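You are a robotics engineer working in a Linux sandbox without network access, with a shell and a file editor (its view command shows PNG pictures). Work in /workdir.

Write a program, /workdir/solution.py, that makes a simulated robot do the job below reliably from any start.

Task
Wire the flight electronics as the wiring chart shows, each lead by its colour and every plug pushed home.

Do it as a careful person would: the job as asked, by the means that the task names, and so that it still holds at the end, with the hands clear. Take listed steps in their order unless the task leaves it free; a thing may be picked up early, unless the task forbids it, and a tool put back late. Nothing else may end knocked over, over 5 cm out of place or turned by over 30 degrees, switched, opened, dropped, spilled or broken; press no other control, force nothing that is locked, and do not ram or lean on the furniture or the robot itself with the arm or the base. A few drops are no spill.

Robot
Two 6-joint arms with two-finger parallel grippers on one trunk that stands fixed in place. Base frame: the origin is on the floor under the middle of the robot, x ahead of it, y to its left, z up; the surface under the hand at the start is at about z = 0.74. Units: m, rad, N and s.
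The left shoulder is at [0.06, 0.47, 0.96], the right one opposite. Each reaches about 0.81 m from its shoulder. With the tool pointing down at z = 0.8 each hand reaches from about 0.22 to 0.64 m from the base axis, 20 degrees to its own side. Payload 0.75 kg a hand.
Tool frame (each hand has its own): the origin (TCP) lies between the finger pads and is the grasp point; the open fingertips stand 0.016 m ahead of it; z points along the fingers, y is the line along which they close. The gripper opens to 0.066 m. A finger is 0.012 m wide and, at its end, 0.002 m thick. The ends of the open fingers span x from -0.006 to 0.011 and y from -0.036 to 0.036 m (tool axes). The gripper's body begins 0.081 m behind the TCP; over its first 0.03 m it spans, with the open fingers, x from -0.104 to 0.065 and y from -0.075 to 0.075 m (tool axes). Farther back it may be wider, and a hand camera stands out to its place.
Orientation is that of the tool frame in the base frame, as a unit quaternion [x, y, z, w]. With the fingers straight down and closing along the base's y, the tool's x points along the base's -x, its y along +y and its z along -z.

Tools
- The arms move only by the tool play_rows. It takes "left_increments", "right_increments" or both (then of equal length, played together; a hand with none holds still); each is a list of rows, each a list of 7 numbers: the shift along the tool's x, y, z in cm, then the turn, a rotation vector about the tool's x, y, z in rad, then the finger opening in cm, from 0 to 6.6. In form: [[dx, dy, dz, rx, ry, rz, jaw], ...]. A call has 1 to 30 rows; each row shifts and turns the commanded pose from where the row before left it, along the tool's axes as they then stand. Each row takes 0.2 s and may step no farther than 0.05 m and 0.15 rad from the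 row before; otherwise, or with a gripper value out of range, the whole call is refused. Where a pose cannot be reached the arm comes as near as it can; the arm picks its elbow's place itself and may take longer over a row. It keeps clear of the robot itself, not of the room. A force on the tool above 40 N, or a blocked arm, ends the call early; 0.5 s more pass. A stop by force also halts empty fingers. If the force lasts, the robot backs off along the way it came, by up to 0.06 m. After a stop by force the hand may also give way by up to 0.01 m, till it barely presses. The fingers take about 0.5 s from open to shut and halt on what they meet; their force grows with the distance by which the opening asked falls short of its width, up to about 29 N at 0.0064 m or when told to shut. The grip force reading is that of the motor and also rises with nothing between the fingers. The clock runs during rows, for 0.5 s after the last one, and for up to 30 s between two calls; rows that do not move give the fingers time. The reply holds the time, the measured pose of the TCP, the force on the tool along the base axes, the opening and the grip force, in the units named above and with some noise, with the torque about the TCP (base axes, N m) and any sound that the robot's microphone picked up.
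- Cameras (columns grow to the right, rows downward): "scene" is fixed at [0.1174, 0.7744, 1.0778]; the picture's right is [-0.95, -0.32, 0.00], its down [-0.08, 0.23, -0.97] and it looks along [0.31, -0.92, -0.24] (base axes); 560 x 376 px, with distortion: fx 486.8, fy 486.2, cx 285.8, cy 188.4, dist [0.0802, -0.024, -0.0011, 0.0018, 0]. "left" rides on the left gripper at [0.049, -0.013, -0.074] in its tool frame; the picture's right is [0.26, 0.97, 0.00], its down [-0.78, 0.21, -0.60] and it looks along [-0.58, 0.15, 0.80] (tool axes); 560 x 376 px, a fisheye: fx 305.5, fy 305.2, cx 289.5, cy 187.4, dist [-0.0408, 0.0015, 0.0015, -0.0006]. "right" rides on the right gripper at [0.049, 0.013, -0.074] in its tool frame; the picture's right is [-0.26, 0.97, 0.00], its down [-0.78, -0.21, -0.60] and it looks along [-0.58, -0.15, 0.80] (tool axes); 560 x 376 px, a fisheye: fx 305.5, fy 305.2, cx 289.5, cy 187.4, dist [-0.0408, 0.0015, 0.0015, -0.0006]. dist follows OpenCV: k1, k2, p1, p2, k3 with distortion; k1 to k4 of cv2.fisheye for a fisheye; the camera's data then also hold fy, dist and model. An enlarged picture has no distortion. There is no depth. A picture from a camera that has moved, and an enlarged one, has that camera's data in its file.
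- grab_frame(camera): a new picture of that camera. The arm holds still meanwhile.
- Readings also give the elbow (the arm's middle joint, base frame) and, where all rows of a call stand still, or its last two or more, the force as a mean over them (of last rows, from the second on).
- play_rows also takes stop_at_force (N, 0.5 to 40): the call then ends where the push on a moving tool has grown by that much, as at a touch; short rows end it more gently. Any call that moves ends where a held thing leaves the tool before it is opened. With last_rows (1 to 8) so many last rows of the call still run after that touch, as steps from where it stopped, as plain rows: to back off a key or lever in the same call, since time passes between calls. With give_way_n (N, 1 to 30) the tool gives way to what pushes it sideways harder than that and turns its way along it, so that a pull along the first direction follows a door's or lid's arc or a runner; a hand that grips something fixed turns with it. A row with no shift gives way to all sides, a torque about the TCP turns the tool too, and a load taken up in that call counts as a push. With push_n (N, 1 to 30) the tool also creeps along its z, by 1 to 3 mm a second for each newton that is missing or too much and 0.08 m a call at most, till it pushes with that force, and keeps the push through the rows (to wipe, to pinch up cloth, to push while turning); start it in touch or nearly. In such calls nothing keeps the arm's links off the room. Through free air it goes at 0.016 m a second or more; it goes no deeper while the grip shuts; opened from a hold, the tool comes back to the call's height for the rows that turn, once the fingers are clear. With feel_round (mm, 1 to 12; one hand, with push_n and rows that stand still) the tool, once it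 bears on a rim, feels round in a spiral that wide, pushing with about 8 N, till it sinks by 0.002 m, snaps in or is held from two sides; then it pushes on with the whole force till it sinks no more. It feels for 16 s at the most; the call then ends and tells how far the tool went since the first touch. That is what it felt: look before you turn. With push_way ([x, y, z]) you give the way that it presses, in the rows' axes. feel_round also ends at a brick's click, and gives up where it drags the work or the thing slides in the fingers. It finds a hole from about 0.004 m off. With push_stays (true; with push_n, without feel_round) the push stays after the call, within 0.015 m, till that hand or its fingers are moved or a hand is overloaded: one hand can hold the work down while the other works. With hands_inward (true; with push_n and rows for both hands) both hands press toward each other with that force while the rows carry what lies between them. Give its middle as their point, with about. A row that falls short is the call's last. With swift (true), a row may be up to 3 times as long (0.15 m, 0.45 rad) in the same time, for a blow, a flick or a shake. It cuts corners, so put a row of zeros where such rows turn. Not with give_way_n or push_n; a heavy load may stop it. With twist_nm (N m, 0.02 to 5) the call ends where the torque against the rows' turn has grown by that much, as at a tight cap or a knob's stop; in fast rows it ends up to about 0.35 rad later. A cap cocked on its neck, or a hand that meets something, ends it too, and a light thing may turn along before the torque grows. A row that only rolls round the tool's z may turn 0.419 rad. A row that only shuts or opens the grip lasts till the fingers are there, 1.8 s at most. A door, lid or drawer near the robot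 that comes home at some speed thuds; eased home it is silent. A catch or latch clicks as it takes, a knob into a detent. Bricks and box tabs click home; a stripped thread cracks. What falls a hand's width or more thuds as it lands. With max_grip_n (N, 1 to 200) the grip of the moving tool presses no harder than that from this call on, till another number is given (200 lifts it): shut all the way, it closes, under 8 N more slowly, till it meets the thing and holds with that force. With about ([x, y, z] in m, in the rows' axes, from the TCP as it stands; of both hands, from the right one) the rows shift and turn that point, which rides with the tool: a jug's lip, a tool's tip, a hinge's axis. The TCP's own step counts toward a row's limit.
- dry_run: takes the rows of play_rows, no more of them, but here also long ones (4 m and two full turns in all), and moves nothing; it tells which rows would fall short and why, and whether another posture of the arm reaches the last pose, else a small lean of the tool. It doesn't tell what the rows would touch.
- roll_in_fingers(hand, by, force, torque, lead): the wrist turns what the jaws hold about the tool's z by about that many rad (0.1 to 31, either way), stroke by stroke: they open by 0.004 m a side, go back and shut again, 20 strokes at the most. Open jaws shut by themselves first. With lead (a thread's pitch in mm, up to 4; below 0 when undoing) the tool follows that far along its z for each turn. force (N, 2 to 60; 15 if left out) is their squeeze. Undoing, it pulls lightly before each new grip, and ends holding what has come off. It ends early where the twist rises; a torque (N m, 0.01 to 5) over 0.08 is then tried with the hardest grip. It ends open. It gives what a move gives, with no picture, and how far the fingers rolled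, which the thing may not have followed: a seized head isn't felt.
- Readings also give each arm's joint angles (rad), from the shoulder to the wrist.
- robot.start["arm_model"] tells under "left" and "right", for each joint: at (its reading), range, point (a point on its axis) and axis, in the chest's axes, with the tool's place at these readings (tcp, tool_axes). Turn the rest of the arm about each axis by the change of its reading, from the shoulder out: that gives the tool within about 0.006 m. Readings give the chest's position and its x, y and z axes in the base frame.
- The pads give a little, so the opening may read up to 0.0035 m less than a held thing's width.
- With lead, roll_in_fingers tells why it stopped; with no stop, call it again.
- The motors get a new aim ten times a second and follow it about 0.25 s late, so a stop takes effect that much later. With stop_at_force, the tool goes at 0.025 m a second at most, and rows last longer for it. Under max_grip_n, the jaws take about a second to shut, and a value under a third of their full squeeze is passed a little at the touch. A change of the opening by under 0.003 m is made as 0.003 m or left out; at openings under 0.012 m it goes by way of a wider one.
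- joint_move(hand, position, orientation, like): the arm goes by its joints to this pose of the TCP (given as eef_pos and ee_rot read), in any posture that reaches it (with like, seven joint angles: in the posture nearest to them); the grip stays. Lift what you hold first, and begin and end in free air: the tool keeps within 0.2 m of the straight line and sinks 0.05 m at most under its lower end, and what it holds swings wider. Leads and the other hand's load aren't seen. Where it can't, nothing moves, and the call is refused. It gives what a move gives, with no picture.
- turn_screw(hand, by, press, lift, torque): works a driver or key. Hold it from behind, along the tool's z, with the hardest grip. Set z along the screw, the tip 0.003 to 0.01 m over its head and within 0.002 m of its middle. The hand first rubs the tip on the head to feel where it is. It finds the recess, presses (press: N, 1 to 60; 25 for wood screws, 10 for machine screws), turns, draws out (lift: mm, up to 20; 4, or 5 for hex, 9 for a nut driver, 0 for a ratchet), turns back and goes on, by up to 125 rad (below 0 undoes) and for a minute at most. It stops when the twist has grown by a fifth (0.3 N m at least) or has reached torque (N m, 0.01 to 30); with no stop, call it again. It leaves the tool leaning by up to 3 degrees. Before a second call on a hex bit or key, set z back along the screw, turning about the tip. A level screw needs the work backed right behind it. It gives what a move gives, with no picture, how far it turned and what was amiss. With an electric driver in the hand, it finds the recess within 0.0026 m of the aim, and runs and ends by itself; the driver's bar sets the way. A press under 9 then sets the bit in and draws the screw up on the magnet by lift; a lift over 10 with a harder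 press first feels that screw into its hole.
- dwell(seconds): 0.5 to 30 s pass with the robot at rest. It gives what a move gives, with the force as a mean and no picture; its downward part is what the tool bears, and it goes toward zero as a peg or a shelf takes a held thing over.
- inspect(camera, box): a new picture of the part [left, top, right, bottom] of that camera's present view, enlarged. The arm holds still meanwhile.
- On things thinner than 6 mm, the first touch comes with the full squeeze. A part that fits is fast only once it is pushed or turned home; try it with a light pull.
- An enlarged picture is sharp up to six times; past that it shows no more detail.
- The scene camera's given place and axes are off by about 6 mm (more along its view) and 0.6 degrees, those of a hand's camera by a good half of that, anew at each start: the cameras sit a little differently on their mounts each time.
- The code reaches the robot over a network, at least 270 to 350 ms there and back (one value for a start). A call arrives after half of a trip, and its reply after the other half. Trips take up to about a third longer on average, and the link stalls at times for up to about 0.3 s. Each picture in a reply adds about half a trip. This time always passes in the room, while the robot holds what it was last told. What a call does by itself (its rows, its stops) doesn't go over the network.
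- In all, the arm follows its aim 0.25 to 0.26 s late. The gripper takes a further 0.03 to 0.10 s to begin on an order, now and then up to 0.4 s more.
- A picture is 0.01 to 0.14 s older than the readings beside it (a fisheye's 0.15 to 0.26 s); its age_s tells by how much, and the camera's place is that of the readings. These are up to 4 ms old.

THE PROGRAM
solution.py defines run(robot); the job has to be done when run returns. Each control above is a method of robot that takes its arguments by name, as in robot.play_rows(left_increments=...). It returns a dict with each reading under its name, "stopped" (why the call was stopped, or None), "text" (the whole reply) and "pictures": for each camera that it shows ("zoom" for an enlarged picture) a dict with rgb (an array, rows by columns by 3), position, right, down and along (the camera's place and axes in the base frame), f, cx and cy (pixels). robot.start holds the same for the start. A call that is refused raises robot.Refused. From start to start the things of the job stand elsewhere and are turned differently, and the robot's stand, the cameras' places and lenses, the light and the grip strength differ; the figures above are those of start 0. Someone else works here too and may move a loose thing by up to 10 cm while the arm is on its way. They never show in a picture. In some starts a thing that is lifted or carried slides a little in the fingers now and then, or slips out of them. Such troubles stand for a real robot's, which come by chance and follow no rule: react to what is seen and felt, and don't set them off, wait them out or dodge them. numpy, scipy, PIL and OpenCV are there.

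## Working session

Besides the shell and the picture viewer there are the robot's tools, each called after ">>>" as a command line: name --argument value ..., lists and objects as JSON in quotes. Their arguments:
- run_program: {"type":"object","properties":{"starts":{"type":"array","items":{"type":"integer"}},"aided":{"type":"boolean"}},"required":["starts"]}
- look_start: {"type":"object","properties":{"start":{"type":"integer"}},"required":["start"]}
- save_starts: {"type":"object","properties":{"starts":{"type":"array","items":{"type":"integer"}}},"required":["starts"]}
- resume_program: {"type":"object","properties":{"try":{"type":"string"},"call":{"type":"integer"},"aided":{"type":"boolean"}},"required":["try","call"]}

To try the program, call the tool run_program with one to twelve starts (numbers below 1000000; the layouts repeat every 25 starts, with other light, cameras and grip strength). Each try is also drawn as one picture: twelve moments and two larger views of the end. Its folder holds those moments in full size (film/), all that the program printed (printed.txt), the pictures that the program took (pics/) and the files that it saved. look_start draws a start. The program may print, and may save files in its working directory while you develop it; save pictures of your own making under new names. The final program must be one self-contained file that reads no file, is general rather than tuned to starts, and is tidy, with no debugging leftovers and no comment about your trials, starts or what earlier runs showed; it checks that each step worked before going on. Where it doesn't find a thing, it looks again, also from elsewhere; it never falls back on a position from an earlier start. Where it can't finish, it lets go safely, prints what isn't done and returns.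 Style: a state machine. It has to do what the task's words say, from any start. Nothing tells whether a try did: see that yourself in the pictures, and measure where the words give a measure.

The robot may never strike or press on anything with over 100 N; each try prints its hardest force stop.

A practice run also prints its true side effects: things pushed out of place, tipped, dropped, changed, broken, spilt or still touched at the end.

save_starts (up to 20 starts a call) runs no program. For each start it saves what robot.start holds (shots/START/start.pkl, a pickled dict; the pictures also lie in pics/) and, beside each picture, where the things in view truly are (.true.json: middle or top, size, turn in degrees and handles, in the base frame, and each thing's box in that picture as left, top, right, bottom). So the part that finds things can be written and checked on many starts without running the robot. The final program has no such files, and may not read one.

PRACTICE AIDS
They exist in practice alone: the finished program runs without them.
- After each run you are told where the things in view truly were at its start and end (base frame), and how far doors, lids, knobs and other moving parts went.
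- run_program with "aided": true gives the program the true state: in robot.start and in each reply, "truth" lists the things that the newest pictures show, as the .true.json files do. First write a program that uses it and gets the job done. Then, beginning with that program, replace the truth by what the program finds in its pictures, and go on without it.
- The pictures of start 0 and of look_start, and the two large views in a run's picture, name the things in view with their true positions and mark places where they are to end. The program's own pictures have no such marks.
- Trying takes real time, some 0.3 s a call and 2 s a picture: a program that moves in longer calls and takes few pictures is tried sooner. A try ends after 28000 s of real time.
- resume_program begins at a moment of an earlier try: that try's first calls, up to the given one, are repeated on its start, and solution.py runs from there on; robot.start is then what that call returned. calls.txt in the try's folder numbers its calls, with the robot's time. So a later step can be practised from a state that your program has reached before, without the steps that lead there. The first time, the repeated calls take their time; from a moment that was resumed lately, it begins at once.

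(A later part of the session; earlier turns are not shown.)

```bash
cd /workdir; cat src/j_job.py
```

```text
# ---------------------------------------------------------------------------------------------
# The job: a state machine. Each state is a method that returns the next one.
# ---------------------------------------------------------------------------------------------

SURVEY = (("right", -0.2), ("right", -0.42), ("left", 0.0), ("left", 0.2))
PARKING = {"left": (0.34, 0.3, 0.93), "right": (0.34, -0.44, 0.93)}
SEARCH_GRID = [np.array([x, y, 0]) for x in (-0.07, -0.2) for y in np.arange(-0.5, 0.34, 0.09)]
LOOKING_OFFSET = np.array([-0.035, 0, 0.05])  # of the tool from its hold on a plug that is in
HOME_GAP = 1.0 * MM     # a plug that seems to stand out farther than this is pushed again
LATCHED_GAP = 2.2 * MM  # one that stands out less than this is past its socket's catch
MAT_TOUCH = 8.5         # N of upward force that tell that the fingers have come down on something
CLEAR_VIEW = 0.025      # fingers that are less open hide too much of the plug under them
POKES_PER_GRASP = 4
MOST_MISHAPS = 20
MOST_COMBINGS = 30     # moves that may be spent on undoing twists


def search_bench(picture):
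    """The best fix of a picture over all the places where the row of units may stand."""
    doubt = spread([0.03, 0.03, 0.006], 3 * DEG)
    return max((locate(picture, inverse(pose([x, y, 0.737])) @ picture.read, doubt, 0.035)
                for x in np.arange(0.47, 0.63, 0.03) for y in np.arange(-0.12, 0.1, 0.035)),
               key=lambda fix: fix.support * fix.is_sound)


def bench_from(sightings):
    """The bench's pose in the base frame, from pairs of a camera's read pose and its fix."""
    def residuals(bench):
        return np.concatenate([step_between(read, bench @ camera) / np.repeat([0.005, 2.5 * DEG], 3)
                               for read, camera in sightings])

    guess = pose(np.mean([read[:3, 3] - camera[:3, 3] for read, camera in sightings], axis=0))
    return fit_pose(residuals, guess, guess, spread(0.1, [0.001, 0.001, 0.2]), 4.0)[0]


def plug_in_socket(picture, shape, port):
    """The pose of such a plug in this port, or None if the picture shows none."""
    def fit(out, pitch=0, yaw=0):
        guess = at_socket(port) @ pose((shape.nose - out) / 2 * EX, turn([0, pitch, yaw]))
        doubt = spread([2 * MM, 0.5 * MM, 0.5 * MM + out / 8], 1.5 * DEG + 5 * out + np.hypot(pitch, yaw) / 4)
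        return fit_plug(picture, shape, picture.camera, guess @ pose(-(shape.nose + out) / 2 * EX), doubt, 2 * MM)

    plug, match = max(map(fit, (0, 4 * MM, 8 * MM)), key=lambda found: found[1])
    if match < 0.6:
        leans = itertools.product(np.array([-14, 0, 14]) * DEG, repeat=2)
        askew = max((fit(3 * MM, *lean) for lean in leans), key=lambda found: found[1])
        plug, match = askew if askew[1] > match + 0.15 else (plug, match)
    note("gap", port.name, np.array([-1000 * plug[0, 3], 10 * match]), step_between(at_socket(port), plug))
    return plug if match > 0.4 else None


class Job:
    def __init__(self, robot):
        self.robot = robot
        self.hands = {side: Hand(robot, side) for side in ("right", "left")}
        self.hand = self.hands["left"]
        self.leads = [Lead(colour) for colour in WIRING]
        self.lead_at = {port: lead for lead in self.leads for port in lead.ports}
        self.leeway = {}         # by port, how far out its plug may seem and still count as home
        self.proud = {}          # ports whose plug is in but not home, with its pose
        self.unchecked = set()   # ports to look at before going on
        self.searched = []       # where the mat was looked at in the search for a plug
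        self.shunned = set()     # the stations at which the chosen plug could not be taken
        self.twists = {}         # by pair of leads, as last traced
        self.traced_row = None   # the leads of the loose plugs from left to right, as last traced
        self.combings_left = MOST_COMBINGS
        self.is_reviewed = self.is_lost = False
        self.mishaps = 0
        # The step in hand: a plug, the port it is for, and the spot where it is to lie if it does not go in now.
        self.lead = self.number = self.plug = self.port = self.wanted = self.spot = None
        self.view = self.lie = self.rooms = self.grasp = self.held = self.centred = None
        self.pokes = self.replans = 0

    def run(self):
        state = self.survey
        while state is not None:
            note("STATE", state.__name__)
            try:
                state = state()
            except (Halted, self.robot.Refused, np.linalg.LinAlgError, cv2.error, ValueError):
                note("MISHAP", traceback.format_exc()[-300:].replace("\n", " / "))
                self.mishaps += 1
                state = self.recover if self.mishaps < MOST_MISHAPS and self.hand.bench is not None else self.finish

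    # ----- helpers

    def filled_ports(self):
        return [port for lead in self.leads for port in lead.filled]

    def use(self, hand):
        """Makes this hand the working one and gets the other out of its way."""
        for other in self.hands.values():
            if other is not hand and not other.is_parked:
                self.park(other)
        self.hand = hand

    def park(self, hand):
        hand.go(shifted(hand.tool, max(0.0, 0.86 - hand.tool[2, 3]) * EZ),
                pose(PARKING[hand.side], tool_axes(0, 5 * DEG)), stride=0.04)
        hand.is_parked = True

    def travel(self, *places):
        """Takes the empty hand through these places, over everything that lies on the way there."""
        here = self.hand.place()
        ends = [shifted(end, max(0.0, TRAVEL_HEIGHT - end[2, 3]) * EZ) for end in (here, places[0])]
        is_near = np.linalg.norm((here - places[0])[:2, 3]) < 0.03
        self.hand.move(*([] if is_near else ends), *places, stride=0.035)

    def look_at_mat(self, point):
        """Looks down at a point of the mat and records the plugs in sight. Returns whether a hand got there."""
        self.searched.append(point)
        point = np.clip(point, [-0.27, MAT_ENDS[0] + 0.115, 0], [-0.03, MAT_ENDS[1], 0.005])
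        aim = point if self.port is None else (2 * point + self.port.place) / 3
        for hand in sorted(self.hands.values(), key=lambda hand: abs(apply(hand.bench, aim)[1] - hand.pivots[0, 1])
                           - 0.1 * (hand is self.hand)):
            place = viewing_place(hand, point, self.filled_ports())
            if place is not None:
                self.use(hand)
                hand.jaw = OPEN
                self.travel(place)
                self.view = hand.photograph()
                hand.orient(self.view)
                self.record_plugs(self.view)
                return True
        return False

    def record_plugs(self, picture):
        for port in self.filled_ports():
            hide_plug(picture, SHAPES[port.kind], inverse(picture.camera) @ at_socket(port), 0.002)
        for lead in self.leads:
            lead.record(picture)
        note("lying", {lead.colour: [(*np.round(1000 * middle_of(plug)[:2]).astype(int).tolist(), round(heading(plug[:3, 0]) / DEG)) for plug in lead.loose] for lead in self.leads if lead.loose})

    def examine(self, port):
        """Looks from just above whether the plug of this port is in, and whether it is home."""
        hand, lead = self.hand, self.lead_at[port]
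        picture = hand.photograph(apply(inverse(hand.place()), port.place + [[0, 0, 0.03], [-0.055, 0, -0.005]]))
        fingers = picture.hidden
        hide_plug(picture, lead.shape, inverse(hand.camera()) @ at_socket(port), 0)
        hand.orient(picture)
        picture.hidden = fingers
        plug = plug_in_socket(picture, lead.shape, port)
        self.unchecked.discard(port)
        self.proud.pop(port, None)
        lead.filled = [other for other in lead.filled if other is not port] + [port] * (plug is not None)
        del lead.loose[2 - len(lead.filled):]
        leeway = self.leeway.pop(port, HOME_GAP)
        if plug is None:
            self.unchecked.add(port)
            lead.last_place = middle_of(at_socket(port))
        elif -plug[0, 3] > leeway:
            self.proud[port] = plug
        else:
            self.leeway[port] = np.clip(HOME_GAP - plug[0, 3], HOME_GAP, leeway)

    def grasp_in_socket(self, port, plug):
        others = [other for other in self.filled_ports() if other is not port]
        return choose_grasp(self.hands.values(), SHAPES[port.kind], plug, [at_socket(port)], ALL_CLEAR,
                            PLUGGING_PITCHES, others, is_on_mat=False)

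    def grasp_to_plug_in(self, plug, rooms):
        return choose_grasp(self.hands.values(), self.lead.shape, plug, way_in(self.port), rooms,
                            PLUGGING_PITCHES, self.filled_ports())

    def spots(self, picture, toll):
        """Yields a few good spots for the plug from which it can go to its port."""
        shoulder = min((apply(inverse(hand.bench), hand.pivots[0]) for hand in self.hands.values()),
                       key=lambda place: abs(place[1] - self.port.place[1]))
        tried = []
        for cost, spot in free_spots(picture, self.leads, self.lead, self.number, self.port, self.wanted, shoulder, toll):
            if len(tried) < 16 and all(distance(spot, other) > 0.012 + 0.002 * len(tried) for other in tried):
                tried.append(spot)
                if self.wanted is not None or self.grasp_to_plug_in(spot, ALL_CLEAR) is not None:
                    note("spot", spot[:2, 3] * 1000, "%.2f" % cost)
                    yield spot

    def rooms_at(self, stations):
        return {station: self.rooms[station] for station in stations if station not in self.shunned}

    def is_hemmed_in(self):
        """Whether the fingers would pinch a cord, or the plug would take one along to its socket."""
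        is_hooked = self.spot is None and is_covered(self.lie, self.rooms, self.grasp.station)
        return is_hooked or self.grasp.spare < LEAST_SPARE

    def is_dragged_to(self, spot, spare=0):
        """Whether the plug is kept low on its way: it may be under a cord, and it has no other plug to pass."""
        start, end = middle_of(self.plug)[1], middle_of(spot)[1]
        is_passing = any(passes(start, end, plug.y) for plug in loose_row(self.leads) if plug.lead is not self.lead)
        return (spare < 0 or is_covered(self.lie, self.rooms)) and not is_passing

    def way_to_lay(self):
        """A grasp and a better spot for the plug, or None. From under a cord it must not drag that cord along."""
        plug, lie, rooms, makeshift = self.plug, self.lie, self.rooms_at(MOVING_STATIONS), None
        for spot in self.spots(self.view, 1.5 if self.grasp is None else 6):
            if np.abs(step_between(plug, spot) / [0.012, 0.012, 1, 1, 1, 0.25]).max() < 1:
                if self.wanted is not None or self.grasp is not None:
                    break
                continue
            free = {station: room for station, room in rooms.items()
                    if not self.is_dragged_to(spot) or is_way_free(self.view, lie, plug, spot, station)}
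            for choice in [free] + [rooms] * (makeshift is None):
                grasp = choose_grasp(self.hands.values(), lie, plug, [lifted(spot), spot], choice,
                                     MOVING_PITCHES, self.filled_ports())
                if grasp is not None and choice is free and (grasp.spare > LEAST_SPARE or len(free) == len(rooms)):
                    return grasp, spot
            makeshift = makeshift or grasp and (grasp, spot)
        return makeshift

    def way_to_tip(self):
        """A grasp on the boot of a plug that lies on its edge, and the pose from which it will fall flat.

        The cord's twist may undo that, so it is tried to either side in turn, and then after laying the plug elsewhere.
        """
        rooms = {BOOT_STATION: self.rooms[BOOT_STATION]}
        for back in (0, 0.03, 0.06, 0.1) if self.lead.tippings % 3 < 2 else ():
            first, last = (-1) ** self.lead.tippings * TIPPING_ROLLS
            place = apply(self.plug, -back * EX)
            spot = pose([*place[:2], self.plug[2, 3]], turn(heading(self.plug[:3, 0]) * EZ) @ turn((last - first) * EX))
            grasp = choose_grasp(self.hands.values(), self.lie, self.plug, [spot], rooms, MOVING_PITCHES,
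                                 self.filled_ports(), first)
            if grasp is not None:
                return grasp, spot
        return None, None

    def tip(self):
        """The held plug's tip from the middle of the socket's mouth: (depth, left, up) and its turn."""
        return step_between(pose(self.port.place), self.hand.place() @ self.held @ pose(self.lead.shape.nose * EX))

    def holding(self, plug):
        """The tool's place at which the held plug has this pose."""
        return plug @ inverse(self.held)

    def holds_plug(self):
        """Whether the fingers are shut on the plug alone. To be laid aside, it may be held less neatly."""
        if self.hand.jaw > 0:
            return False
        excess = self.hand.width + PAD_GIVE - self.grasp.width
        return abs(excess) < 1.1 * MM if self.spot is None else self.hand.width > MM and abs(excess) < 6 * MM

    def sight(self, is_first=False):
        """Measures the held plug and the socket in one picture. Returns whether each was found."""
        hand, shape = self.hand, self.lead.shape
        label = apply(inverse(hand.place()), self.port.place + [0, 0, 0.026])
        picture = hand.photograph([label, apply(self.held, np.array([shape.back, 0, -0.003]))])
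        pad = apply(self.held, -self.grasp.station * EX)

        def fit(pivot, slide, slack, reach):
            guess = pose(pad + slide * EZ, turn(pivot * EY)) @ pose(-pad) @ self.held
            doubt = slack ** 2 * spread([2.5 * MM, 0.7 * MM, 2.5 * MM], [1.5 * DEG, 6 * DEG, 1.5 * DEG])
            return fit_plug(picture, shape, hand.true_mount, guess, doubt, reach, 1)

        held, match = fit(0, 0, 1, 3 * MM) if is_first else fit(0, 0, 0.25, 0.9 * MM)
        if match < 0.68:
            guesses = itertools.product(np.array([0, -12, 12, -25, 25]) * DEG, np.array([0, -4, 4]) * MM)
            best = max((fit(pivot, slide, 1, 2.5 * MM) for pivot, slide in guesses), key=lambda found: found[1])
            if best[1] > match + 0.05:
                held, match = best
        if match > 0.5:
            self.held = held
        hide_plug(picture, shape, inverse(hand.true_mount) @ self.held, 0.8 * MM)
        fix = hand.orient(picture)
        note("held", self.held, "%.2f" % match, "tip", self.tip())
        return match > 0.5, fix.is_sound

    def press(self, force):
        """Pushes the held plug straight ahead from where it has got to.

        The plug can swivel between the pads, so the arm has to be steered to keep them at the socket's height.
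        """
        hand = self.hand
        tool, aim = self.centred
        ahead = hand.bench[:3, 0] @ (hand.tool - tool)[:3, 3]
        rise = apply(hand.place() @ self.held, -self.grasp.station * EX)[2] - SOCKET_HEIGHT
< truncated lines 274-433 >
...if is_seen:
            fingers = self.view.hidden
            hide_other_leads(self.view, lead.colour, 2)
            doubt = spread([4 * MM, 4 * MM, MM], [DEG, DEG, 8 * DEG]) + np.diag(np.diag(self.view.doubt))
            plug, match, self.lie = fit_either_way(self.view, lead.shape, lead.loose[number], doubt, 4 * MM)
            self.view.hidden = fingers
            self.rooms = free_room(self.view, self.lie, plug)
        note("found", plug, "edge" * bool(is_seen and self.lie.is_on_edge), "%.2f" % match)
        if match < 0.35:
            del lead.loose[number]
            return self.choose
        lead.loose[number] = pose([*plug[:2, 3], lead.shape.height / 2], turn(heading(plug[:3, 0]) * EZ))
        is_unmoved = self.grasp is not None and distance(plug, self.plug) < 0.008
        self.plug, self.shunned = plug, self.shunned | {self.grasp.station} if is_unmoved else set()
        return self.plan

    def plan(self):
        """Chooses a grasp that serves for plugging in, or else one for laying the plug better."""
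        self.plug = pose([*self.plug[:2, 3], self.lie.height / 2], squared(self.plug)[:3, :3])
        self.grasp = self.spot = None
        note("rooms", np.ravel(list(self.rooms.values())) * 1000)
        if self.lie.is_on_edge:
            self.grasp, self.spot = self.way_to_tip()
        elif self.wanted is None:
            self.grasp = self.grasp_to_plug_in(self.plug, self.rooms_at(PLUGGING_STATIONS))
        if self.grasp is None or self.is_hemmed_in() and self.lead.shifts < 2 * SHIFTS_PER_LEAD:
            self.grasp, self.spot = self.way_to_lay() or (self.grasp, self.spot)
        if self.grasp is None:
            return self.choose
        note("grasp", self.grasp.hand.side, "pitch %d station %d opening %.1f aside %.1f spare %.1f" % (round(self.grasp.pitch / DEG), round(self.grasp.station / MM), self.grasp.opening / MM, self.grasp.aside / MM, self.grasp.spare / MM), "relay" if self.spot is not None else "", "roll %d" % round(self.grasp.roll / DEG), "covered" * is_covered(self.lie, self.rooms))
        return self.hover

    # ----- states that take a plug and move it

    def picture_of_plug(self, margin):
        corners = [[x, y, 0] for x in (margin, self.lead.shape.back - margin) for y in (-margin, margin)]
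        picture = self.hand.photograph(apply(inverse(self.hand.place()) @ self.plug, np.array(corners)))
        picture.camera = self.hand.camera()
        return picture

    def hover(self):
        """Looks at the plug from high above its grasp, since the arm's readings err anew in each posture."""
        grasp, hand = self.grasp, self.grasp.hand
        self.use(hand)
        hand.jaw = 0.05
        self.travel(*(raised(grasp.place(self.plug), height) for height in (0.075, 0.055)))
        picture = self.picture_of_plug(0.028)
        hand.orient(picture)
        yaws = heading(self.plug[:3, 0]) + np.arange(-15, 16, 5) * DEG
        found = spot_plugs(picture, self.lie, middle_of(self.plug), 0.028, yaws, 0.3)
        fingers = picture.hidden
        hide_other_leads(picture, self.lead.colour, 3)
        doubt = spread([4 * MM, 4 * MM, 4 * MM], [2 * DEG, 2 * DEG, 6 * DEG])
        fits = [fit_either_way(picture, self.lie, plug, doubt, 3.5 * MM) for _, plug in found]
        plug, match, lie = max(fits, key=lambda fit: fit[1] - 10 * distance(fit[0], self.plug), default=(None, 0, None))
        note("hover", plug, "edge" * bool(lie and lie.is_on_edge), "%.2f" % match)
        if match < 0.45:
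            return self.choose
        picture.hidden = fingers
        rooms, was_hemmed_in = free_room(picture, lie, plug), self.is_hemmed_in()
        self.plug, self.lie, self.replans = plug, lie, self.replans + 1
        if lie is grasp.shape:
            rooms = {station: np.minimum(room, self.rooms[station]) for station, room in rooms.items()}
        self.rooms = rooms
        note("rooms", np.ravel(list(self.rooms.values())) * 1000)
        self.grasp = Grasp(hand, lie, grasp.pitch, grasp.roll, grasp.station, rooms[grasp.station])
        is_worse = self.is_hemmed_in() and (not was_hemmed_in or self.grasp.spare < grasp.spare - 2 * MM)
        return self.plan if (is_worse or lie is not grasp.shape) and self.replans < 4 else self.take

    def retake(self):
        """Chooses a grasp on a plug that stands in its socket but is not home."""
        self.port = next(port for port in self.proud if self.lead_at[port].tries < TRIES_PER_LEAD)
        self.lead, self.plug, self.is_reviewed = self.lead_at[self.port], self.proud[self.port], False
        self.lead.tries += 1
        self.grasp = self.grasp_in_socket(self.port, self.plug)
        note("=====", self.lead.colour, self.port.name, "(retake)")
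        if self.grasp is None:
            return self.choose
        self.use(self.grasp.hand)
        return self.take

    def take(self):
        """Looks once more from close above the plug, goes down and shuts the fingers on it."""
        grasp, hand, colour = self.grasp, self.hand, self.lead.colour
        is_in = self.port in self.proud
        hand.jaw = grasp.opening if is_in else max(grasp.opening, CLEAR_VIEW)
        for _ in range(3):
            self.travel(*(raised(grasp.place(self.plug), height) for height in (0.04, 0.03, 0.022)))
            if is_in:
                self.examine(self.port)
                plug, is_sure = self.proud.get(self.port), True
            else:
                picture = self.picture_of_plug(0.012)
                hide_other_leads(picture, colour, 4)
                plug, match = fit_lying(picture, grasp.shape, self.plug, spread(2.5 * MM, 2.5 * DEG), 3 * MM)
                note("close", plug, "%.2f" % match)
                plug, is_sure = plug if match > 0.45 else None, abs(plug[2, 3] - self.plug[2, 3]) < 3.5 * MM
            if plug is None:
                return self.rise
            self.plug = plug
            miss = step_between(raised(grasp.place(plug), 0.022), hand.place())
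            if is_sure and np.linalg.norm(miss[:2]) < 0.007 and abs(miss[5]) < 4 * DEG:
                break
        if hand.jaw > grasp.opening:
            hand.grip(grasp.opening)
        place = grasp.place(self.plug)
        above = raised(place, 0.014)
        hand.shift(((above - hand.place())[:3, 3], 2), ((place - above)[:3, 3], 3))
        miss = step_between(place, hand.place())
        note("descended", miss)
        if miss[2] > 1.3 * MM and hand.force[2] < MAT_TOUCH:
            hand.shift((-miss[:3], 1))
        if hand.force[2] > MAT_TOUCH:
            hand.relax()
            if step_between(place, hand.place())[2] > 5 * MM:
                return self.rise
        hand.grip(0.0)
        miss = step_between(place, hand.place())
        note("gripped", miss, "width %.1f" % (1000 * hand.width))
        if not self.holds_plug():
            return self.let_go
        self.held = shifted(grasp.held(self.plug), -(place[:3, :3].T @ miss[:3]) * [1, 0, 1])
        self.plug = hand.place() @ self.held
        return self.lean if is_in else self.carry if self.spot is None else self.lay

    def lay(self):
        """Lays the held plug at its spot. One that is tipped over or may be under a cord is kept low on the way."""
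        lead, spot = self.lead, shifted(self.spot, (self.plug[2, 3] - self.lie.height / 2 + MM) * EZ)
        is_low = self.grasp.roll or self.is_dragged_to(spot, self.grasp.spare)
        height = (0.012 if is_low else CARRY_HEIGHT - self.spot[2, 3]) * EZ
        way = [shifted(self.plug, 0.008 * EZ), shifted(self.plug, height), shifted(spot, height),
               shifted(spot, 0.008 * EZ), spot]
        lead.shifts, lead.tippings = lead.shifts + (self.wanted is None), lead.tippings + self.lie.is_on_edge
        self.hand.move(*map(self.holding, way), stride=0.015)
        lead.loose[self.number], lead.last_place = squared(self.spot), middle_of(self.spot)
        return self.let_go

    def carry(self):
        """Brings the plug before its socket and measures how it lies in the fingers."""
        way = [shifted(self.plug, 0.012 * EZ), lifted(self.plug)] + way_in(self.port)[:2]
        self.hand.move(*map(self.holding, way), stride=0.018)
        note("carried", "width %.1f" % (1000 * self.hand.width))
        if not self.holds_plug():
            return self.let_go
        self.pokes = 0
        return self.align if self.sight(is_first=True)[0] else self.put_back

    def put_back(self):
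        """Draws the held plug away from the units and lays it on the mat, to be taken anew."""
        lead, here = self.lead, self.hand.place() @ self.held
        back = shifted(here, min(0.0, -0.04 - here[0, 3]) * EX)
        lead.loose[self.number] = pose([-0.1, here[1, 3], lead.shape.height / 2])
        self.spot = next(self.spots(None, 3), lead.loose[self.number])
        spot = shifted(self.spot, 0.003 * EZ)
        way = [back, pose([*back[:2, 3], CARRY_HEIGHT], back[:3, :3]), lifted(spot), shifted(spot, 0.01 * EZ), spot]
        self.hand.move(*map(self.holding, way), stride=0.015)
        lead.loose[self.number], lead.last_place = self.spot, middle_of(self.spot)
        return self.let_go

    def let_go(self):
        """Opens the fingers a little."""
        self.held = None
        self.hand.grip(max(self.hand.width + 0.008, self.grasp.opening))
        return self.rise

    def rise(self):
        """Draws the empty hand back along its fingers, clear of the leads."""
        place = self.hand.place()
        if place[2, 3] < 0.07:
            self.hand.move(raised(place, 0.07 - place[2, 3]), stride=0.015)
        return self.choose

    def recover(self):
        """After a move that ended early: sets down what is still held, and looks anew."""
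        if self.hand.jaw > 0:
            return self.rise
        if self.port in self.proud or self.held is not None and self.spot is None and self.tip()[0] > 2 * MM:
            return self.release
        if self.held is not None and self.holds_plug() and self.spot is None:
            return self.put_back
        self.lead.last_place = self.hand.place()[:3, 3]
        return self.let_go

    # ----- states that plug in

    def align(self):
        """Comes straight at the socket from behind and stops a little short, in line with it."""
        hand = self.hand
        for _ in range(3):
            way = [self.holding(at_socket(self.port, depth)) for depth in (-0.028, -0.013, -0.011, None)]
            if hand.ease(way) < -0.3 or strikes(shifted(way[-1], -0.008 * EX), hand.width, []):
                return self.put_back
            hand.move(*way[:-1], stride=0.007)
            if not self.holds_plug():
                return self.recover
            is_plug_seen, is_socket_seen = self.sight()
            tip, is_seen = self.tip(), is_plug_seen and is_socket_seen
            is_square = np.linalg.norm(tip[3 + self.lead.shape.is_round:]) < 2.5 * DEG
            if is_seen and is_square and np.linalg.norm(tip[1:3]) < 3 * MM:
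                return self.probe
        self.is_lost = not is_socket_seen
        return self.probe if is_seen else self.put_back

    def probe(self):
        """Sets the tip on the socket's lead-in and looks whether a light push has centred it there."""
        hand, tip = self.hand, self.tip()
        hand.shift((np.r_[-tip[0] - 0.004, -tip[1:3]], 3))
        tip = self.tip()
        note("near", tip)
        self.centred = [shifted(frame, -hand.bench[:3, 1:3] @ tip[1:3]) for frame in (hand.tool, hand.aim)]
        hand.shift((np.r_[0.001, -0.7 * tip[1:3]], 1), ((-0.0007 - tip[0]) * EX, 5))
        note("poke", self.tip(), hand.force)
        self.pokes += 1
        self.heard("snap", "click")
        self.press(5)
        if not self.holds_plug():
            return self.recover
        self.sight()
        tip = self.tip()
        return self.push if tip[0] > -1.5 * MM and abs(tip[1]) < 1.4 * MM and abs(tip[2]) < 1.2 * MM else self.withdraw

    def withdraw(self):
        """Takes the push off a plug that has not gone in."""
        self.hand.relax()
        note("missed")
        return self.align if self.pokes < POKES_PER_GRASP else self.put_back

    def lean(self):
        """Takes up the joints' play against a plug that was taken anew in its socket."""
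        hand = self.hand
        self.heard("snap", "click")
        self.sight(is_first=True)
        here, aim = hand.tool, hand.aim
        hand.follow([shifted(here, 0.0012 * hand.bench[:3, 0])])
        self.centred = [shifted(here, 0.0012 * hand.bench[:3, 0]), hand.aim]
        note("leant", self.tip(), (hand.aim - aim)[:3, 3] * 1000)
        return self.push

    def push(self):
        """Pushes harder step by step till the plug snaps home, or till the arm or the grip can give no more."""
        hand, is_retaken = self.hand, self.port in self.proud
        is_latched = is_retaken and -self.proud[self.port][0, 3] < LATCHED_GAP
        is_firm = apply(inverse(self.held), FINGERTIP)[2] < 0
        note("firm", "%.1f" % (-1000 * apply(inverse(self.held), FINGERTIP)[2]))
        try:
            for force in range(7, 16 if is_latched or not is_firm else 32 if is_retaken else 28, 2):
                if "snap" in hand.sounds or "click" in hand.sounds or np.linalg.norm(hand.force) > 36.5:
                    break
                if force > 17 and self.tip()[0] < 2.3 * MM and not is_retaken:
                    return self.withdraw
                self.press(force)
        except Halted:
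            pass
        hand.relax()
        has_snapped = self.heard("snap", "click")
        if is_retaken and (has_snapped or is_latched):
            self.leeway[self.port] = LATCHED_GAP
        return self.release if has_snapped or is_retaken or self.tip()[0] > 2.3 * MM else self.withdraw

    def release(self):
        """Lets go of a plug that is in, rises, and looks whether it is home."""
        hand, lead = self.hand, self.lead
        if self.port not in self.proud:
            del lead.loose[self.number]
        self.held = None
        self.unchecked.add(self.port)
        hand.grip(lead.shape.width + 0.011)
        place = hand.place()
        hand.move(raised(place, 0.03), shifted(place, LOOKING_OFFSET), stride=0.015)
        hand.grip(0.045)
        self.examine(self.port)
        return self.choose

    def finish(self):
        """Takes both hands clear and tells what is not done."""
        for hand in self.hands.values():
            try:
                if hand.jaw == 0:
                    hand.grip(hand.width + 0.01)
                self.park(hand)
            except (Halted, self.robot.Refused):
                print(f"The {hand.side} hand could not be parked.")
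        for port, lead in self.lead_at.items():
            if port not in lead.filled or port in self.proud:
                print(f"Not done: the {lead.colour} lead is not home in {port.name}.")
        return None


def run(robot):
    Job(robot).run()
```

```bash
cd /workdir; sed -n 270,436p src/j_job.py
```

```text
        hand = self.hand
        tool, aim = self.centred
        ahead = hand.bench[:3, 0] @ (hand.tool - tool)[:3, 3]
        rise = apply(hand.place() @ self.held, -self.grasp.station * EX)[2] - SOCKET_HEIGHT
        rise = np.clip(rise, -2 * MM, 2 * MM) * (force > 5)
        self.centred[1] = aim = shifted(aim, -0.25 * rise * EZ)
        hand.press(shifted(aim, ahead * hand.bench[:3, 0] - 2.2 * rise * EZ), force, self.held[:3, 3])
        note("push", force, self.tip(), hand.force, "rise %.1f" % (1000 * rise))

    def heard(self, *sounds):
        """Whether one of these sounds came since this was last asked."""
        is_heard = any(sound in sounds for hand in self.hands.values() for sound in hand.sounds)
        for hand in self.hands.values():
            hand.sounds = [sound for sound in hand.sounds if sound not in sounds]
        return is_heard

    # ----- states that look and decide

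    def survey(self):
        """Finds the row of units by its labels, how far each hand's readings are off, and the plugs."""
        shots, self.is_lost = [], False
        for back, pitch in ((0.0, 5 * DEG), (0.05, 15 * DEG)):
            for side, y in SURVEY:
                hand = self.hands[side]
                hand.jaw, hand.is_parked = OPEN, False
                hand.go(pose([0.345 - back, y, 0.92], tool_axes(0, pitch)), stride=0.04)
                wide = hand.photograph()
                hand.calibrate(wide)
                close = hand.photograph([[-0.012, -0.038, 0.016], [-0.012, 0.038, 0.016], [-0.07, 0, 0.016]])
                shots.append((hand, wide, close, search_bench(close)))
                note("survey", side, "%.2f %.2f" % (shots[-1][3].support, shots[-1][3].quality), hand.true_mount)
            good = [(hand, close, fix) for hand, _, close, fix in shots if fix.is_sound and fix.support > 1.6]
            if len({hand for hand, _, _ in good}) == 2:
                break
        if not good:
            print("The row of units was not found.")
            return self.finish
        bench = bench_from([(close.read, fix.camera) for _, close, fix in good])
        note("bench", bench)
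        for hand in self.hands.values():
            readings = hand.tool, hand.joints
            hand.set_bench(bench)
            for close, fix in [shot[1:] for shot in good if shot[0] is hand]:
                hand.read_from(close)
                hand.adopt(fix)
            for wide, close in [shot[1:3] for shot in shots if shot[0] is hand]:
                hand.read_from(close)
                hand.orient(close)
                wide.camera = close.camera
                self.record_plugs(wide)
            hand.tool, hand.joints = readings
        return self.choose

    def choose(self):
        """Decides what to do next."""
        self.port = self.wanted = self.spot = None
        if self.is_lost:
            self.park(self.hand)
            return self.survey
        if self.heard("pop"):
            self.unchecked.update(self.filled_ports())
        if self.unchecked:
            return self.review
        if any(self.lead_at[port].tries < TRIES_PER_LEAD for port in self.proud):
            return self.retake
        if any(lead.has_lost_plug() for lead in self.leads):
            return self.search
        row, self.searched = loose_row(self.leads), []
        if row and self.combings_left:
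            return self.comb
        if row:
            plug, self.wanted = next_step(row, self.filled_ports())
            self.lead, self.number, self.port, self.is_reviewed = plug.lead, plug.number, plug.port, False
            self.lead.tries, self.lead.shifts = self.lead.tries + 1, self.lead.shifts + (self.wanted is not None)
            note("=====", self.lead.colour, self.port.name, "(aside)" * (self.wanted is not None))
            return self.find
        if self.is_reviewed:
            return self.finish
        self.is_reviewed = True
        self.unchecked.update(PORTS.values())
        return self.review

    def comb(self):
        """Chooses a move that helps to part leads which lie threaded through each other, till none is left."""
        row = loose_row(self.leads)
        if [plug.lead for plug in row] != self.traced_row:
            return self.trace
        step = next_pass(row, self.twists)
        if step is None:
            self.combings_left = 0
            return self.choose
        plug, self.wanted = step
        self.lead, self.number, self.port = plug.lead, plug.number, plug.port
        self.combings_left -= 1
        note("=====", self.lead.colour, self.port.name, "(comb)")
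        return self.find

    def trace(self):
        """Looks straight down on the cords, at first all and then the twisted ones, and counts their twists."""
        leads = [lead for lead in self.leads if len(lead.loose) == 2]
        if self.traced_row is not None:
            leads = [lead for lead in leads if any(twist and lead in pair for pair, twist in self.twists.items())]
        ends = [apply(plug, -back * EX)[1] for lead in leads for plug in lead.loose for back in (0, 0.1, 0.2)]
        views = [(side, y) for side in CORD_VIEWS for y in CORD_VIEWS[side] if any(abs(y - end) < 0.1 for end in ends)]
        pictures = []
        for side, y in views[::1 if self.hand.side == "right" else -1]:
            hand, axes = self.hands[side], tool_axes(0, -25 * DEG)
            place = pose([-0.27, y, 0.23] - axes @ hand.true_mount[:3, 3], axes)
            if hand.ease([place]) > 0.3:
                self.use(hand)
                hand.jaw = OPEN
                self.travel(place)
                pictures.append(hand.photograph(apply(inverse(place), np.array([[-0.4, y, 0], [0, y, 0]])), 186))
                pictures[-1].camera = hand.camera()
        maps = map_cords(pictures)
        courses = {lead: trace_cord(maps, lead.colour, lead.loose) for lead in leads}
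        pairs = itertools.combinations([lead for lead in leads if courses[lead] is not None], 2)
        self.twists = {frozenset(pair): twist_between(maps, *((lead.colour, courses[lead]) for lead in pair))
                       for pair in pairs}
        self.traced_row = [plug.lead for plug in loose_row(self.leads)]
        note("twists", {"".join(sorted(lead.colour[0] for lead in pair)): twist for pair, twist in self.twists.items() if twist})
        return self.choose

    def review(self):
        """Goes to the nearest socket that wants checking and examines it."""
        port = min(self.unchecked, key=lambda port: abs(port.place[1] - self.hand.place()[1, 3]))
        self.unchecked.discard(port)
        grasp = self.grasp_in_socket(port, at_socket(port))
        if grasp is not None:
            self.use(grasp.hand)
            self.hand.jaw = 0.045
            place = shifted(grasp.place(at_socket(port)), LOOKING_OFFSET)
            for nearer in (0, 0.015):
                self.travel(shifted(place, -nearer * EZ))
                self.examine(port)
                if port in self.filled_ports() and port not in self.proud:
                    break
        self.unchecked.discard(port)
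        return self.choose

    def search(self):
        """Looks for a plug that is not accounted for, first round where it was last seen."""
        lead = next(lead for lead in self.leads if lead.has_lost_plug())
        offset = 0.045 * (lead.tries // 4 % 2) * EY
        points = [point for point in [lead.last_place * [1, 1, 0]] + [point + offset for point in SEARCH_GRID]
                  if all(np.linalg.norm(point - other) > 0.04 for other in self.searched)]
        if points:
            self.look_at_mat(min(points, key=lambda point: np.linalg.norm(point - lead.last_place)))
        else:
            lead.tries, self.searched = lead.tries + 4, []
            self.unchecked.update(lead.ports)
        return self.choose

    def find(self):
        """Looks at the chosen plug from above."""
        lead = self.lead
        plug = lead.loose[self.number]
        lead.last_place, self.replans = middle_of(plug), 0
        is_seen = self.look_at_mat(middle_of(plug))
        self.number = number = lead.nearest(plug)
        if number is None:
            return self.choose
        match = 0
        if is_seen:
            fingers = self.view.hidden
            hide_other_leads(self.view, lead.colour, 2)
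            doubt = spread([4 * MM, 4 * MM, MM], [DEG, DEG, 8 * DEG]) + np.diag(np.diag(self.view.doubt))
```

```bash
cd /workdir; cat src/i_order.py
```

```text
# ---------------------------------------------------------------------------------------------
# Leads, and the order of work. The leads go in one by one. Plugs that a cord would be dragged over are first laid
# in a row close before the units, between the sockets, where it passes behind them.
# ---------------------------------------------------------------------------------------------

# The wiring chart: each lead's two sockets, the left one first.
WIRING = {"green": ("RANGE FINDER DATA", "FLIGHT COMPUTER RANGE"),
          "blue": ("POSITIONING UNIT DATA", "FLIGHT COMPUTER GPS"),
          "red": ("FLIGHT COMPUTER POWER", "POWER MODULE 5 V"),
          "yellow": ("FLIGHT COMPUTER LINK", "VIDEO RADIO LINK"),
          "orange": ("POWER MODULE 12 V", "VIDEO RADIO POWER"),
          "white": ("VIDEO RADIO VIDEO", "SURVEY CAMERA VIDEO")}

EASY_REACH = 0.58      # so far from its shoulder a hand can take a plug that lies askew
TRIES_PER_LEAD = 16
SHIFTS_PER_LEAD = 4
FRONT_ROW = -0.035     # cords that come down from the sockets do not reach plugs that lie so close to the units
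ACROSS = np.arange(MAT_ENDS[0] + 0.1, MAT_ENDS[1] - 0.06, 0.005)
SOCKET_GAP = 0.042     # wanted between a loose plug and one that is in
PLUG_GAP = 0.038       # wanted between two loose plugs
EASY_SPREAD = 0.17     # with a lead's plugs farther apart than this, the cord turns the loose one
WIDEST_SPREAD = 0.28   # and beyond this it drags it along
TANGLE_COST = 3        # costs are counted in plugs laid aside

Loose = collections.namedtuple("Loose", "lead number x y port")


def is_in_sight(picture, plug):
    corners = apply(plug, np.array([[x, y, 0] for x in (0.004, -0.02, -0.044) for y in (-0.008, 0.008)]))
    pixels = picture.project(apply(inverse(picture.camera), corners))
    return picture.shows_freely(pixels[None]).all() and np.linalg.norm(corners[0] - picture.camera[:3, 3]) < 0.29


class Lead:
    """A lead: which of its sockets are filled, and where its loose plugs lie, the left one first."""

    def __init__(self, colour):
        self.colour, self.shape = colour, Shape(colour)
        self.ports = [PORTS[name] for name in WIRING[colour]]
        self.filled, self.loose = [], []
        self.last_place = (self.ports[0].place + self.ports[1].place) / 2 - 0.1 * EX
        self.tries = self.shifts = self.tippings = 0

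    def has_lost_plug(self):
        return len(self.filled) + len(self.loose) < 2 and self.tries < TRIES_PER_LEAD

    def record(self, picture):
        """Brings the loose plugs up to date with a picture."""
        wanted = 2 - len(self.filled)
        found = spot_plugs(picture, self.shape, [-0.14, picture.camera[1, 3]], 0.2) if wanted else []
        sure = [plug for score, plug in found if score > 0.8]
        unseen = [plug for plug in self.loose if not is_in_sight(picture, plug)]
        known = [middle_of(plug) for plug in self.loose] + [self.last_place]
        likely = [plug for score, plug in found if score <= 0.8 and is_in_sight(picture, plug)
                  and (score > 0.6 or np.linalg.norm((known - middle_of(plug))[:, :2], axis=1).min() < 0.03)]
        kept = []
        for plugs, apart in ((sure, 0.012), (unseen, 0.03), (likely, 0.025)):
            kept += [plug for plug in plugs if all(distance(plug, other) > apart for other in kept)]
        gone = [plug for plug in self.loose if all(distance(plug, other) > 0.03 for other in kept)]
        if gone or kept and not self.loose:
            self.last_place = middle_of((gone + kept)[0])
        self.loose = sorted(kept[:wanted], key=lambda plug: -middle_of(plug)[1])

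    def nearest(self, plug):
        """The number of the loose plug that lies about where this one is, or None."""
        near = [k for k, other in enumerate(self.loose) if distance(plug, other) < 0.04]
        return min(near, key=lambda k: distance(plug, self.loose[k]), default=None)

    def loose_plugs(self):
        """The loose plugs, each with the port that it can go to without passing the other."""
        ports = [port for port in self.ports if port not in self.filled]
        if len(self.loose) == 1:
            ports.sort(key=lambda port: abs(port.place[1] - self.loose[0][1, 3]))
        plugs = sorted(enumerate(self.loose), key=lambda entry: -middle_of(entry[1])[1])
        return [Loose(self, number, plug[0, 3], middle_of(plug)[1], port) for (number, plug), port in zip(plugs, ports)]


def loose_row(leads):
    """The loose plugs that are not given up, from left to right."""
    row = [plug for lead in leads if lead.tries < TRIES_PER_LEAD for plug in lead.loose_plugs()]
    return sorted(row, key=lambda plug: -plug.y)


def places_of(plug):
    """Where a loose plug may lie across the mat: as it does, or at each place of the front row."""
    return np.r_[plug.y, ACROSS]


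def crowding(gap, wanted):
    return np.clip((wanted - gap) / 0.01, 0, 3) ** 2


def passes(start, end, mark):
    return (start - mark) * (end - mark) < 0


def straining(lead, spread):
    """The cost of a loose plug's lying so far to the side of its lead's other end."""
    turning = (np.maximum(spread - EASY_SPREAD, 0) / 0.08) ** 2 / (1 + lead.shape.is_round)
    return spread + turning + (np.maximum(spread - WIDEST_SPREAD, 0) / 0.025) ** 2


def hooking(left, right, lefts, rights, lead):
    """The cost of a lead's going in while another's two plugs lie at these places.

    If only one of its sockets comes between them, the two cords may end up hooked together.
    """
    def enclosed(first, second):
        return sum(sign * passes(first, second, port.place[1]) for sign, port in zip((1, -1), lead.ports))

    twist = 2 * enclosed(lefts, rights) - enclosed(left.port.place[1], right.port.place[1])
    return TANGLE_COST * (np.abs(twist) > 1) * (left.lead is right.lead is not lead)


def place_costs(plug, moves, filled):
    """What each place costs for a loose plug.

    `moves` are the plugs of the lead that is to go in next, in their turn; `filled` are the ports in use by then.
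    """
    ys = places_of(plug)
    detour = np.abs(ys - plug.y) + np.abs(ys - plug.port.place[1]) - abs(plug.y - plug.port.place[1])
    costs = 1 + 2 * np.abs(ys - plug.y) + 3 * detour + 100 * (plug.lead.shifts >= SHIFTS_PER_LEAD)
    for port in plug.lead.ports:
        costs += 0.2 * np.minimum(crowding(np.abs(ys - port.place[1]), SOCKET_GAP), 1) * (port is not plug.port)
    for port in filled:
        is_on_the_way = plug in moves and passes(plug.y, plug.port.place[1], port.place[1])
        costs += crowding(np.abs(ys - port.place[1]), SOCKET_GAP)
        costs += TANGLE_COST * passes(plug.y, ys, port.place[1]) * (not is_on_the_way)
    costs[0] = 0
    for move in itertools.takewhile(lambda move: move is not plug, moves):
        goal = move.port.place[1]
        costs += crowding(np.abs(ys - goal), SOCKET_GAP)
        costs[0] += TANGLE_COST * passes(move.y, goal, plug.y) * ramp(-plug.x, 0.06, 0.02)
        if (plug.y - move.y) * (plug.port.place[1] - goal) > 0:
            costs += (TANGLE_COST if plug in moves else 1) * passes(ys, plug.port.place[1], goal)
        if plug in moves:
            costs += straining(plug.lead, np.abs(ys - goal))
    return costs


def neighbour_costs(left, right):
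    """What each pair of places costs for two loose plugs side by side.

    Next to another lead's plug that stays far back there is only the cord, and that follows a shift only in part.
    """
    gaps, present, is_pair = places_of(left)[:, None] - places_of(right), left.y - right.y, left.lead is right.lead
    for beside, plug in () if is_pair else ((gaps[0], left), (gaps[:, 0], right)):
        far_back = max(PLUG_GAP, present + 0.012) + 0.7 * (beside - present)
        beside += (far_back - beside) * ramp(FRONT_ROW - plug.x, 0.07, 0.08)
    costs = crowding(gaps, PLUG_GAP) + straining(left.lead, np.abs(gaps)) * is_pair
    costs[0, 0] = 0
    return costs


def arrange(row, singles, pairs):
    """The cheapest places for a row of plugs, from the costs for each and for each two: that cost, and the new row."""
    totals, trail = singles[0], []
    for single, pair in zip(singles[1:], pairs):
        table = totals[:, None] + pair
        trail.append(table.argmin(axis=0))
        totals = table.min(axis=0) + single
    chosen = [totals.argmin()]
    for before in reversed(trail):
        chosen.insert(0, before[chosen[0]])
    return totals.min(), [plug._replace(x=FRONT_ROW, y=ACROSS[k - 1]) if k else plug for plug, k in zip(row, chosen)]


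def make_room(row, moves, filled):
    """The cheapest way to clear these moves, keeping the row's order: its cost, and the row as it then lies."""
    lead = moves[0].lead
    pairs = [neighbour_costs(left, right) + hooking(left, right, places_of(left)[:, None], places_of(right), lead)
             for left, right in zip(row, row[1:])]
    cost, row = arrange(row, [place_costs(plug, moves, filled) for plug in row], pairs)
    apart = [(left, right) for k, left in enumerate(row) for right in row[k + 2:]]
    return cost + sum(hooking(left, right, left.y, right.y, lead) for left, right in apart), row


def best_plan(row, filled):
    """The cheapest order of the leads, a half done one first: for each its moves, and the row that clears them."""
    leads = list(dict.fromkeys(plug.lead for plug in row))
    plans = {frozenset(): (0, row, [])}
    for count in range(len(leads)):
        longer = {}
        for done, (cost, rest, steps) in plans.items():
            to_do = [lead for lead in leads if lead not in done]
            in_use = filled + [plug.port for plug in row if plug.lead in done]
            for lead in [lead for lead in to_do if lead.filled] or to_do:
                for moves in itertools.permutations(plug for plug in rest if plug.lead is lead):
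                    more, cleared = make_room(rest, moves, in_use)
                    total, key = cost + more * (1 - 0.02 * count), done | {lead}
                    if key not in longer or total < longer[key][0]:
                        left = [plug for plug in cleared if plug.lead is not lead]
                        longer[key] = total, left, steps + [(moves, cleared)]
        plans = longer
    return plans[frozenset(leads)][2]


def first_shift(row, cleared):
    """Of the plugs that have to be laid aside, the hindmost one whose spot is free, and that spot; or None."""
    bounds = [np.inf] + [plug.y for plug in row] + [-np.inf]
    shifts = [(min(bounds[k] - after.y, after.y - bounds[k + 2], PLUG_GAP) - 0.1 * row[k].x, k)
              for k, after in enumerate(cleared) if after is not row[k]]
    return (row[max(shifts)[1]], spot_of(cleared[max(shifts)[1]])) if shifts else None


def spot_of(plug):
    return pose([plug.x, plug.y, plug.lead.shape.height / 2])


def next_step(row, filled):
    """The plug to take next and the spot where it is to be laid aside, or None for that if it can go in."""
    plan = best_plan(row, filled)
    note("order", describe(row, plan))
    moves, cleared = plan[0]
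    return first_shift(row, cleared) or (moves[0], None)


def next_pass(row, twists):
    """The plug to take next and its spot, so as to undo a twist; or None.

    Half a twist is undone when the plug whose cord is on top passes over its neighbour. The two leads' other plugs
    are first brought to the front, where the loops cannot sweep over them.
    """
    least, step = np.inf, None
    for k, (left, right) in enumerate(zip(row, row[1:])):
        pair = frozenset((left.lead, right.lead))
        twist = twists.get(pair)
        if not twist:
            continue
        are_alike = left.lead.ports.index(left.port) == right.lead.ports.index(right.port)
        mover, passed, goal = (right, left, k) if (twist > 0) == are_alike else (left, right, k + 2)
        longer = row[:goal] + [mover._replace(x=FRONT_ROW, y=passed.y)] + row[goal:]
        singles = [place_costs(plug, (), ()) for plug in longer]
        for plug, costs in zip(longer, singles):
            costs[0] = 100 * (plug.lead in pair and plug is not mover and plug.x < FRONT_ROW - 0.04)
        singles[goal][0] = np.inf
        cost, cleared = arrange(longer, singles, list(map(neighbour_costs, longer, longer[1:])))
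        if cost + 10 * are_alike < least:
            least, spot = cost + 10 * are_alike, spot_of(cleared.pop(goal))
            note("pass", mover.lead.colour, "over", passed.lead.colour, "to %.0f" % (1000 * spot[1, 3]), "%.1f" % cost, describe(row, [((), cleared)]))
            step = first_shift(row, cleared) or (mover, spot)
    return step


def free_spots(picture, leads, lead, number, port, wanted, shoulder, toll):
    """Poses on the mat for a loose plug, as (cost, pose), best first: clear of the others, and near the `wanted` one.

    With none wanted, they are on the way to its port and within easy reach from this shoulder, and each metre from
    where the plug lies costs `toll`.
    """
    here, goal = middle_of(lead.loose[number]), port.place[1] if wanted is None else wanted[1, 3]
    x, y = (grid.ravel() for grid in np.meshgrid(np.arange(FRONT_ROW, -0.2, -0.015), ACROSS))
    if wanted is None:
        costs = toll * np.hypot(x - here[0], y - here[1]) + np.abs(y - goal) + 3 * np.abs(x + 0.06)
        costs += 20 * np.maximum(np.hypot(x - shoulder[0], y - shoulder[1]) - EASY_REACH, 0)
    else:
        costs = 100 * np.hypot(0.4 * (x - wanted[0, 3]), y - wanted[1, 3])
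    for other in leads:
        ends = [(at_socket(used), SOCKET_GAP) for used in other.filled]
        ends += [(plug, PLUG_GAP) for k, plug in enumerate(other.loose) if other is not lead or k != number]
        for end, gap in ends:
            mark = middle_of(end)
            costs += 0.3 * crowding(np.abs(y - mark[1]), gap)
            is_passed, is_to_be_passed = passes(here[1], y, mark[1]), passes(here[1], goal, mark[1])
            costs += TANGLE_COST * (is_passed != is_to_be_passed) * (wanted is not None or not is_to_be_passed)
            costs += 100 * (other is lead) * np.maximum(np.hypot(x - mark[0], y - mark[1]) - WIDEST_SPREAD, 0)
    places = np.c_[x, y, np.full(len(x), lead.shape.height / 2)]
    if picture is not None:
        patch = np.array([[ahead, aside, -lead.shape.height / 2] for ahead in np.arange(-0.034, 0, 0.003)
                          for aside in np.arange(-0.018, 0.0181, 0.002)])
        costs += 10 * (clutter(picture, lead.colour, places[:, None] + patch)[0] > 0.55).mean(axis=1)
    return [(costs[k], pose(places[k])) for k in np.argsort(costs)[:400]]
```

```bash
cd /workdir; grep -E "lying|=====|grasp|found|plan|rooms" runs/031_start80/trace.txt | awk '$1>=170 && $1<=380' | grep -v rooms | cut -c1-260 | head -70
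```

```text
176 ===== red FLIGHT COMPUTER POWER 
179 lying {'red': [(-110, -132, 0), (-114, -188, -10)], 'yellow': [(-66, -56, 20), (-45, -108, 20)], 'orange': [(-64, -374, 20), (-46, -427, 20)], 'white': [(-96, -271, 10), (-98, -328, 10)]}
179 found [-97.0 -132.6 5.1 -0.0 -0.0 -3.3]  1.00
179 STATE plan
179 grasp right pitch 20 station 18 opening 26.2 aside 0.0 spare 19.4  roll 0 covered
181 STATE plan
181 grasp right pitch 15 station 15 opening 21.2 aside -2.5 spare -3.1 relay roll 0 covered
191 ===== red POWER MODULE 5 V (aside)
193 lying {'red': [(-95, -20, 0), (-117, -188, -10)], 'yellow': [(-66, -56, 20), (-45, -108, 20)], 'orange': [(-64, -374, 20), (-46, -427, 20)], 'white': [(-96, -271, 10), (-98, -328, 10)]}
193 found [-100.9 -189.9 4.5 -0.0 0.1 -6.4]  1.00
193 STATE plan
193 grasp right pitch 15 station 18 opening 26.2 aside 0.0 spare 19.4 relay roll 0 
202 ===== white SURVEY CAMERA VIDEO (aside)
204 lying {'red': [(-95, -20, 0), (-50, -145, 0)], 'yellow': [(-66, -56, 20), (-45, -108, 20)], 'orange': [(-64, -373, 20), (-46, -427, 20)], 'white': [(-96, -271, 10), (-84, -326, 10)]}
204 found [-74.1 -323.4 6.7 0.3 0.1 11.0]  0.85
204 STATE plan
204 grasp right pitch 15 station 18 opening 33.4 aside 0.0 spare 15.8 relay roll 0 
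213 ===== white VIDEO RADIO VIDEO (aside)
215 lying {'red': [(-95, -20, 0), (-50, -145, 0)], 'yellow': [(-73, -57, 30), (-45, -108, 20)], 'orange': [(-64, -373, 20), (-46, -427, 20)], 'white': [(-95, -270, 10), (-49, -336, 0)]}
215 found [-84.8 -268.1 6.7 0.1 0.2 10.8]  0.96
215 STATE plan
215 grasp right pitch 15 station 18 opening 33.4 aside 0.0 spare 15.8 relay roll 0 
224 ===== orange POWER MODULE 12 V 
226 lying {'red': [(-95, -20, 0), (-51, -146, 0)], 'yellow': [(-73, -57, 30), (-45, -108, 20)], 'orange': [(-64, -373, 20), (-46, -426, 20)], 'white': [(-50, -300, 0), (-49, -336, 0)]}
226 found [-50.9 -368.4 6.7 0.0 0.3 20.0]  0.99
226 STATE plan
226 grasp right pitch 15 station 18 opening 26.2 aside 0.0 spare 19.4  roll 0 
253 ===== orange VIDEO RADIO POWER 
255 lying {'red': [(-95, -20, 0), (-51, -146, 0)], 'yellow': [(-73, -57, 30), (-45, -108, 20)], 'orange': [(-42, -421, -30)], 'white': [(-53, -300, 0), (-49, -336, 0)]}
255 found [-30.5 -428.0 5.9 -0.0 0.2 -31.4]  1.00
255 STATE plan
255 grasp right pitch 15 station 18 opening 26.2 aside 0.0 spare 19.4  roll 0 
281 ===== white SURVEY CAMERA VIDEO 
283 lying {'red': [(-95, -20, 0), (-50, -146, 0)], 'yellow': [(-73, -57, 30), (-45, -108, 20)], 'white': [(-49, -301, 0), (-49, -337, 0)]}
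283 found [-36.5 -335.3 6.6 0.3 -0.0 2.7]  0.96
283 STATE plan
283 grasp right pitch 15 station 18 opening 33.1 aside -0.2 spare 11.3  roll 0 
308 ===== white VIDEO RADIO VIDEO 
310 lying {'red': [(-95, -20, 0), (-51, -146, 0)], 'yellow': [(-73, -57, 30)], 'white': [(-49, -301, 0)]}
310 found [-36.5 -301.1 5.9 -0.1 -0.2 -0.7]  0.99
310 STATE plan
310 grasp right pitch 15 station 18 opening 33.4 aside 0.0 spare 15.8  roll 0 
337 lying {'red': [(-95, -20, 0), (-50, -147, 0)], 'yellow': [(-64, -57, 20)]}
339 lying {'red': [(-94, -28, 0), (-49, -146, 0)], 'yellow': [(-64, -57, 20)]}
341 lying {'red': [(-95, -28, 10), (-49, -146, 0)], 'yellow': [(-28, -28, -10), (-65, -58, 20)]}
341 ===== yellow VIDEO RADIO LINK (aside)
343 lying {'red': [(-95, -29, 0), (-49, -146, 0)], 'yellow': [(-26, -29, -10), (-64, -58, 20)]}
343 found [-52.9 -51.4 6.2 0.6 0.2 23.4]  0.98
343 STATE plan
343 grasp right pitch 15 station 18 opening 31.3 aside 0.0 spare 14.4 relay roll 0 
352 ===== yellow FLIGHT COMPUTER LINK 
354 lying {'red': [(-93, -34, 10), (-51, -146, 0)], 'yellow': [(-23, -24, -10), (-52, -107, 0)]}
354 found [-13.7 -24.9 7.6 0.2 -0.2 -10.2] edge 0.98
354 STATE plan
354 grasp right pitch 15 station 18 opening 27.2 aside 0.0 spare 18.9 relay roll 0 
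363 ===== red FLIGHT COMPUTER POWER (aside)
365 lying {'red': [(-90, -40, 40), (-51, -146, 0)], 'yellow': [(-71, -85, 30)]}
365 found [-77.9 -30.9 3.7 0.0 -0.1 41.4]  1.00
365 STATE plan
365 grasp right pitch 15 station 18 opening 26.2 aside 0.0 spare 19.4 relay roll 0 
376 lying {'red': [(-50, -20, 0), (-47, -148, 0)], 'yellow': [(-70, -89, 30), (-45, -106, 0)]}
376 ===== yellow FLIGHT COMPUTER LINK 
378 lying {'red': [(-50, -20, 0), (-49, -147, 0)], 'yellow': [(-70, -85, 40), (-46, -106, 0)]}
378 found [-59.7 -76.4 6.6 0.2 0.2 40.5]  0.92
378 STATE plan
378 grasp right pitch 15 station 15 opening 26.7 aside 2.3 spare 2.8  roll 0 covered
```

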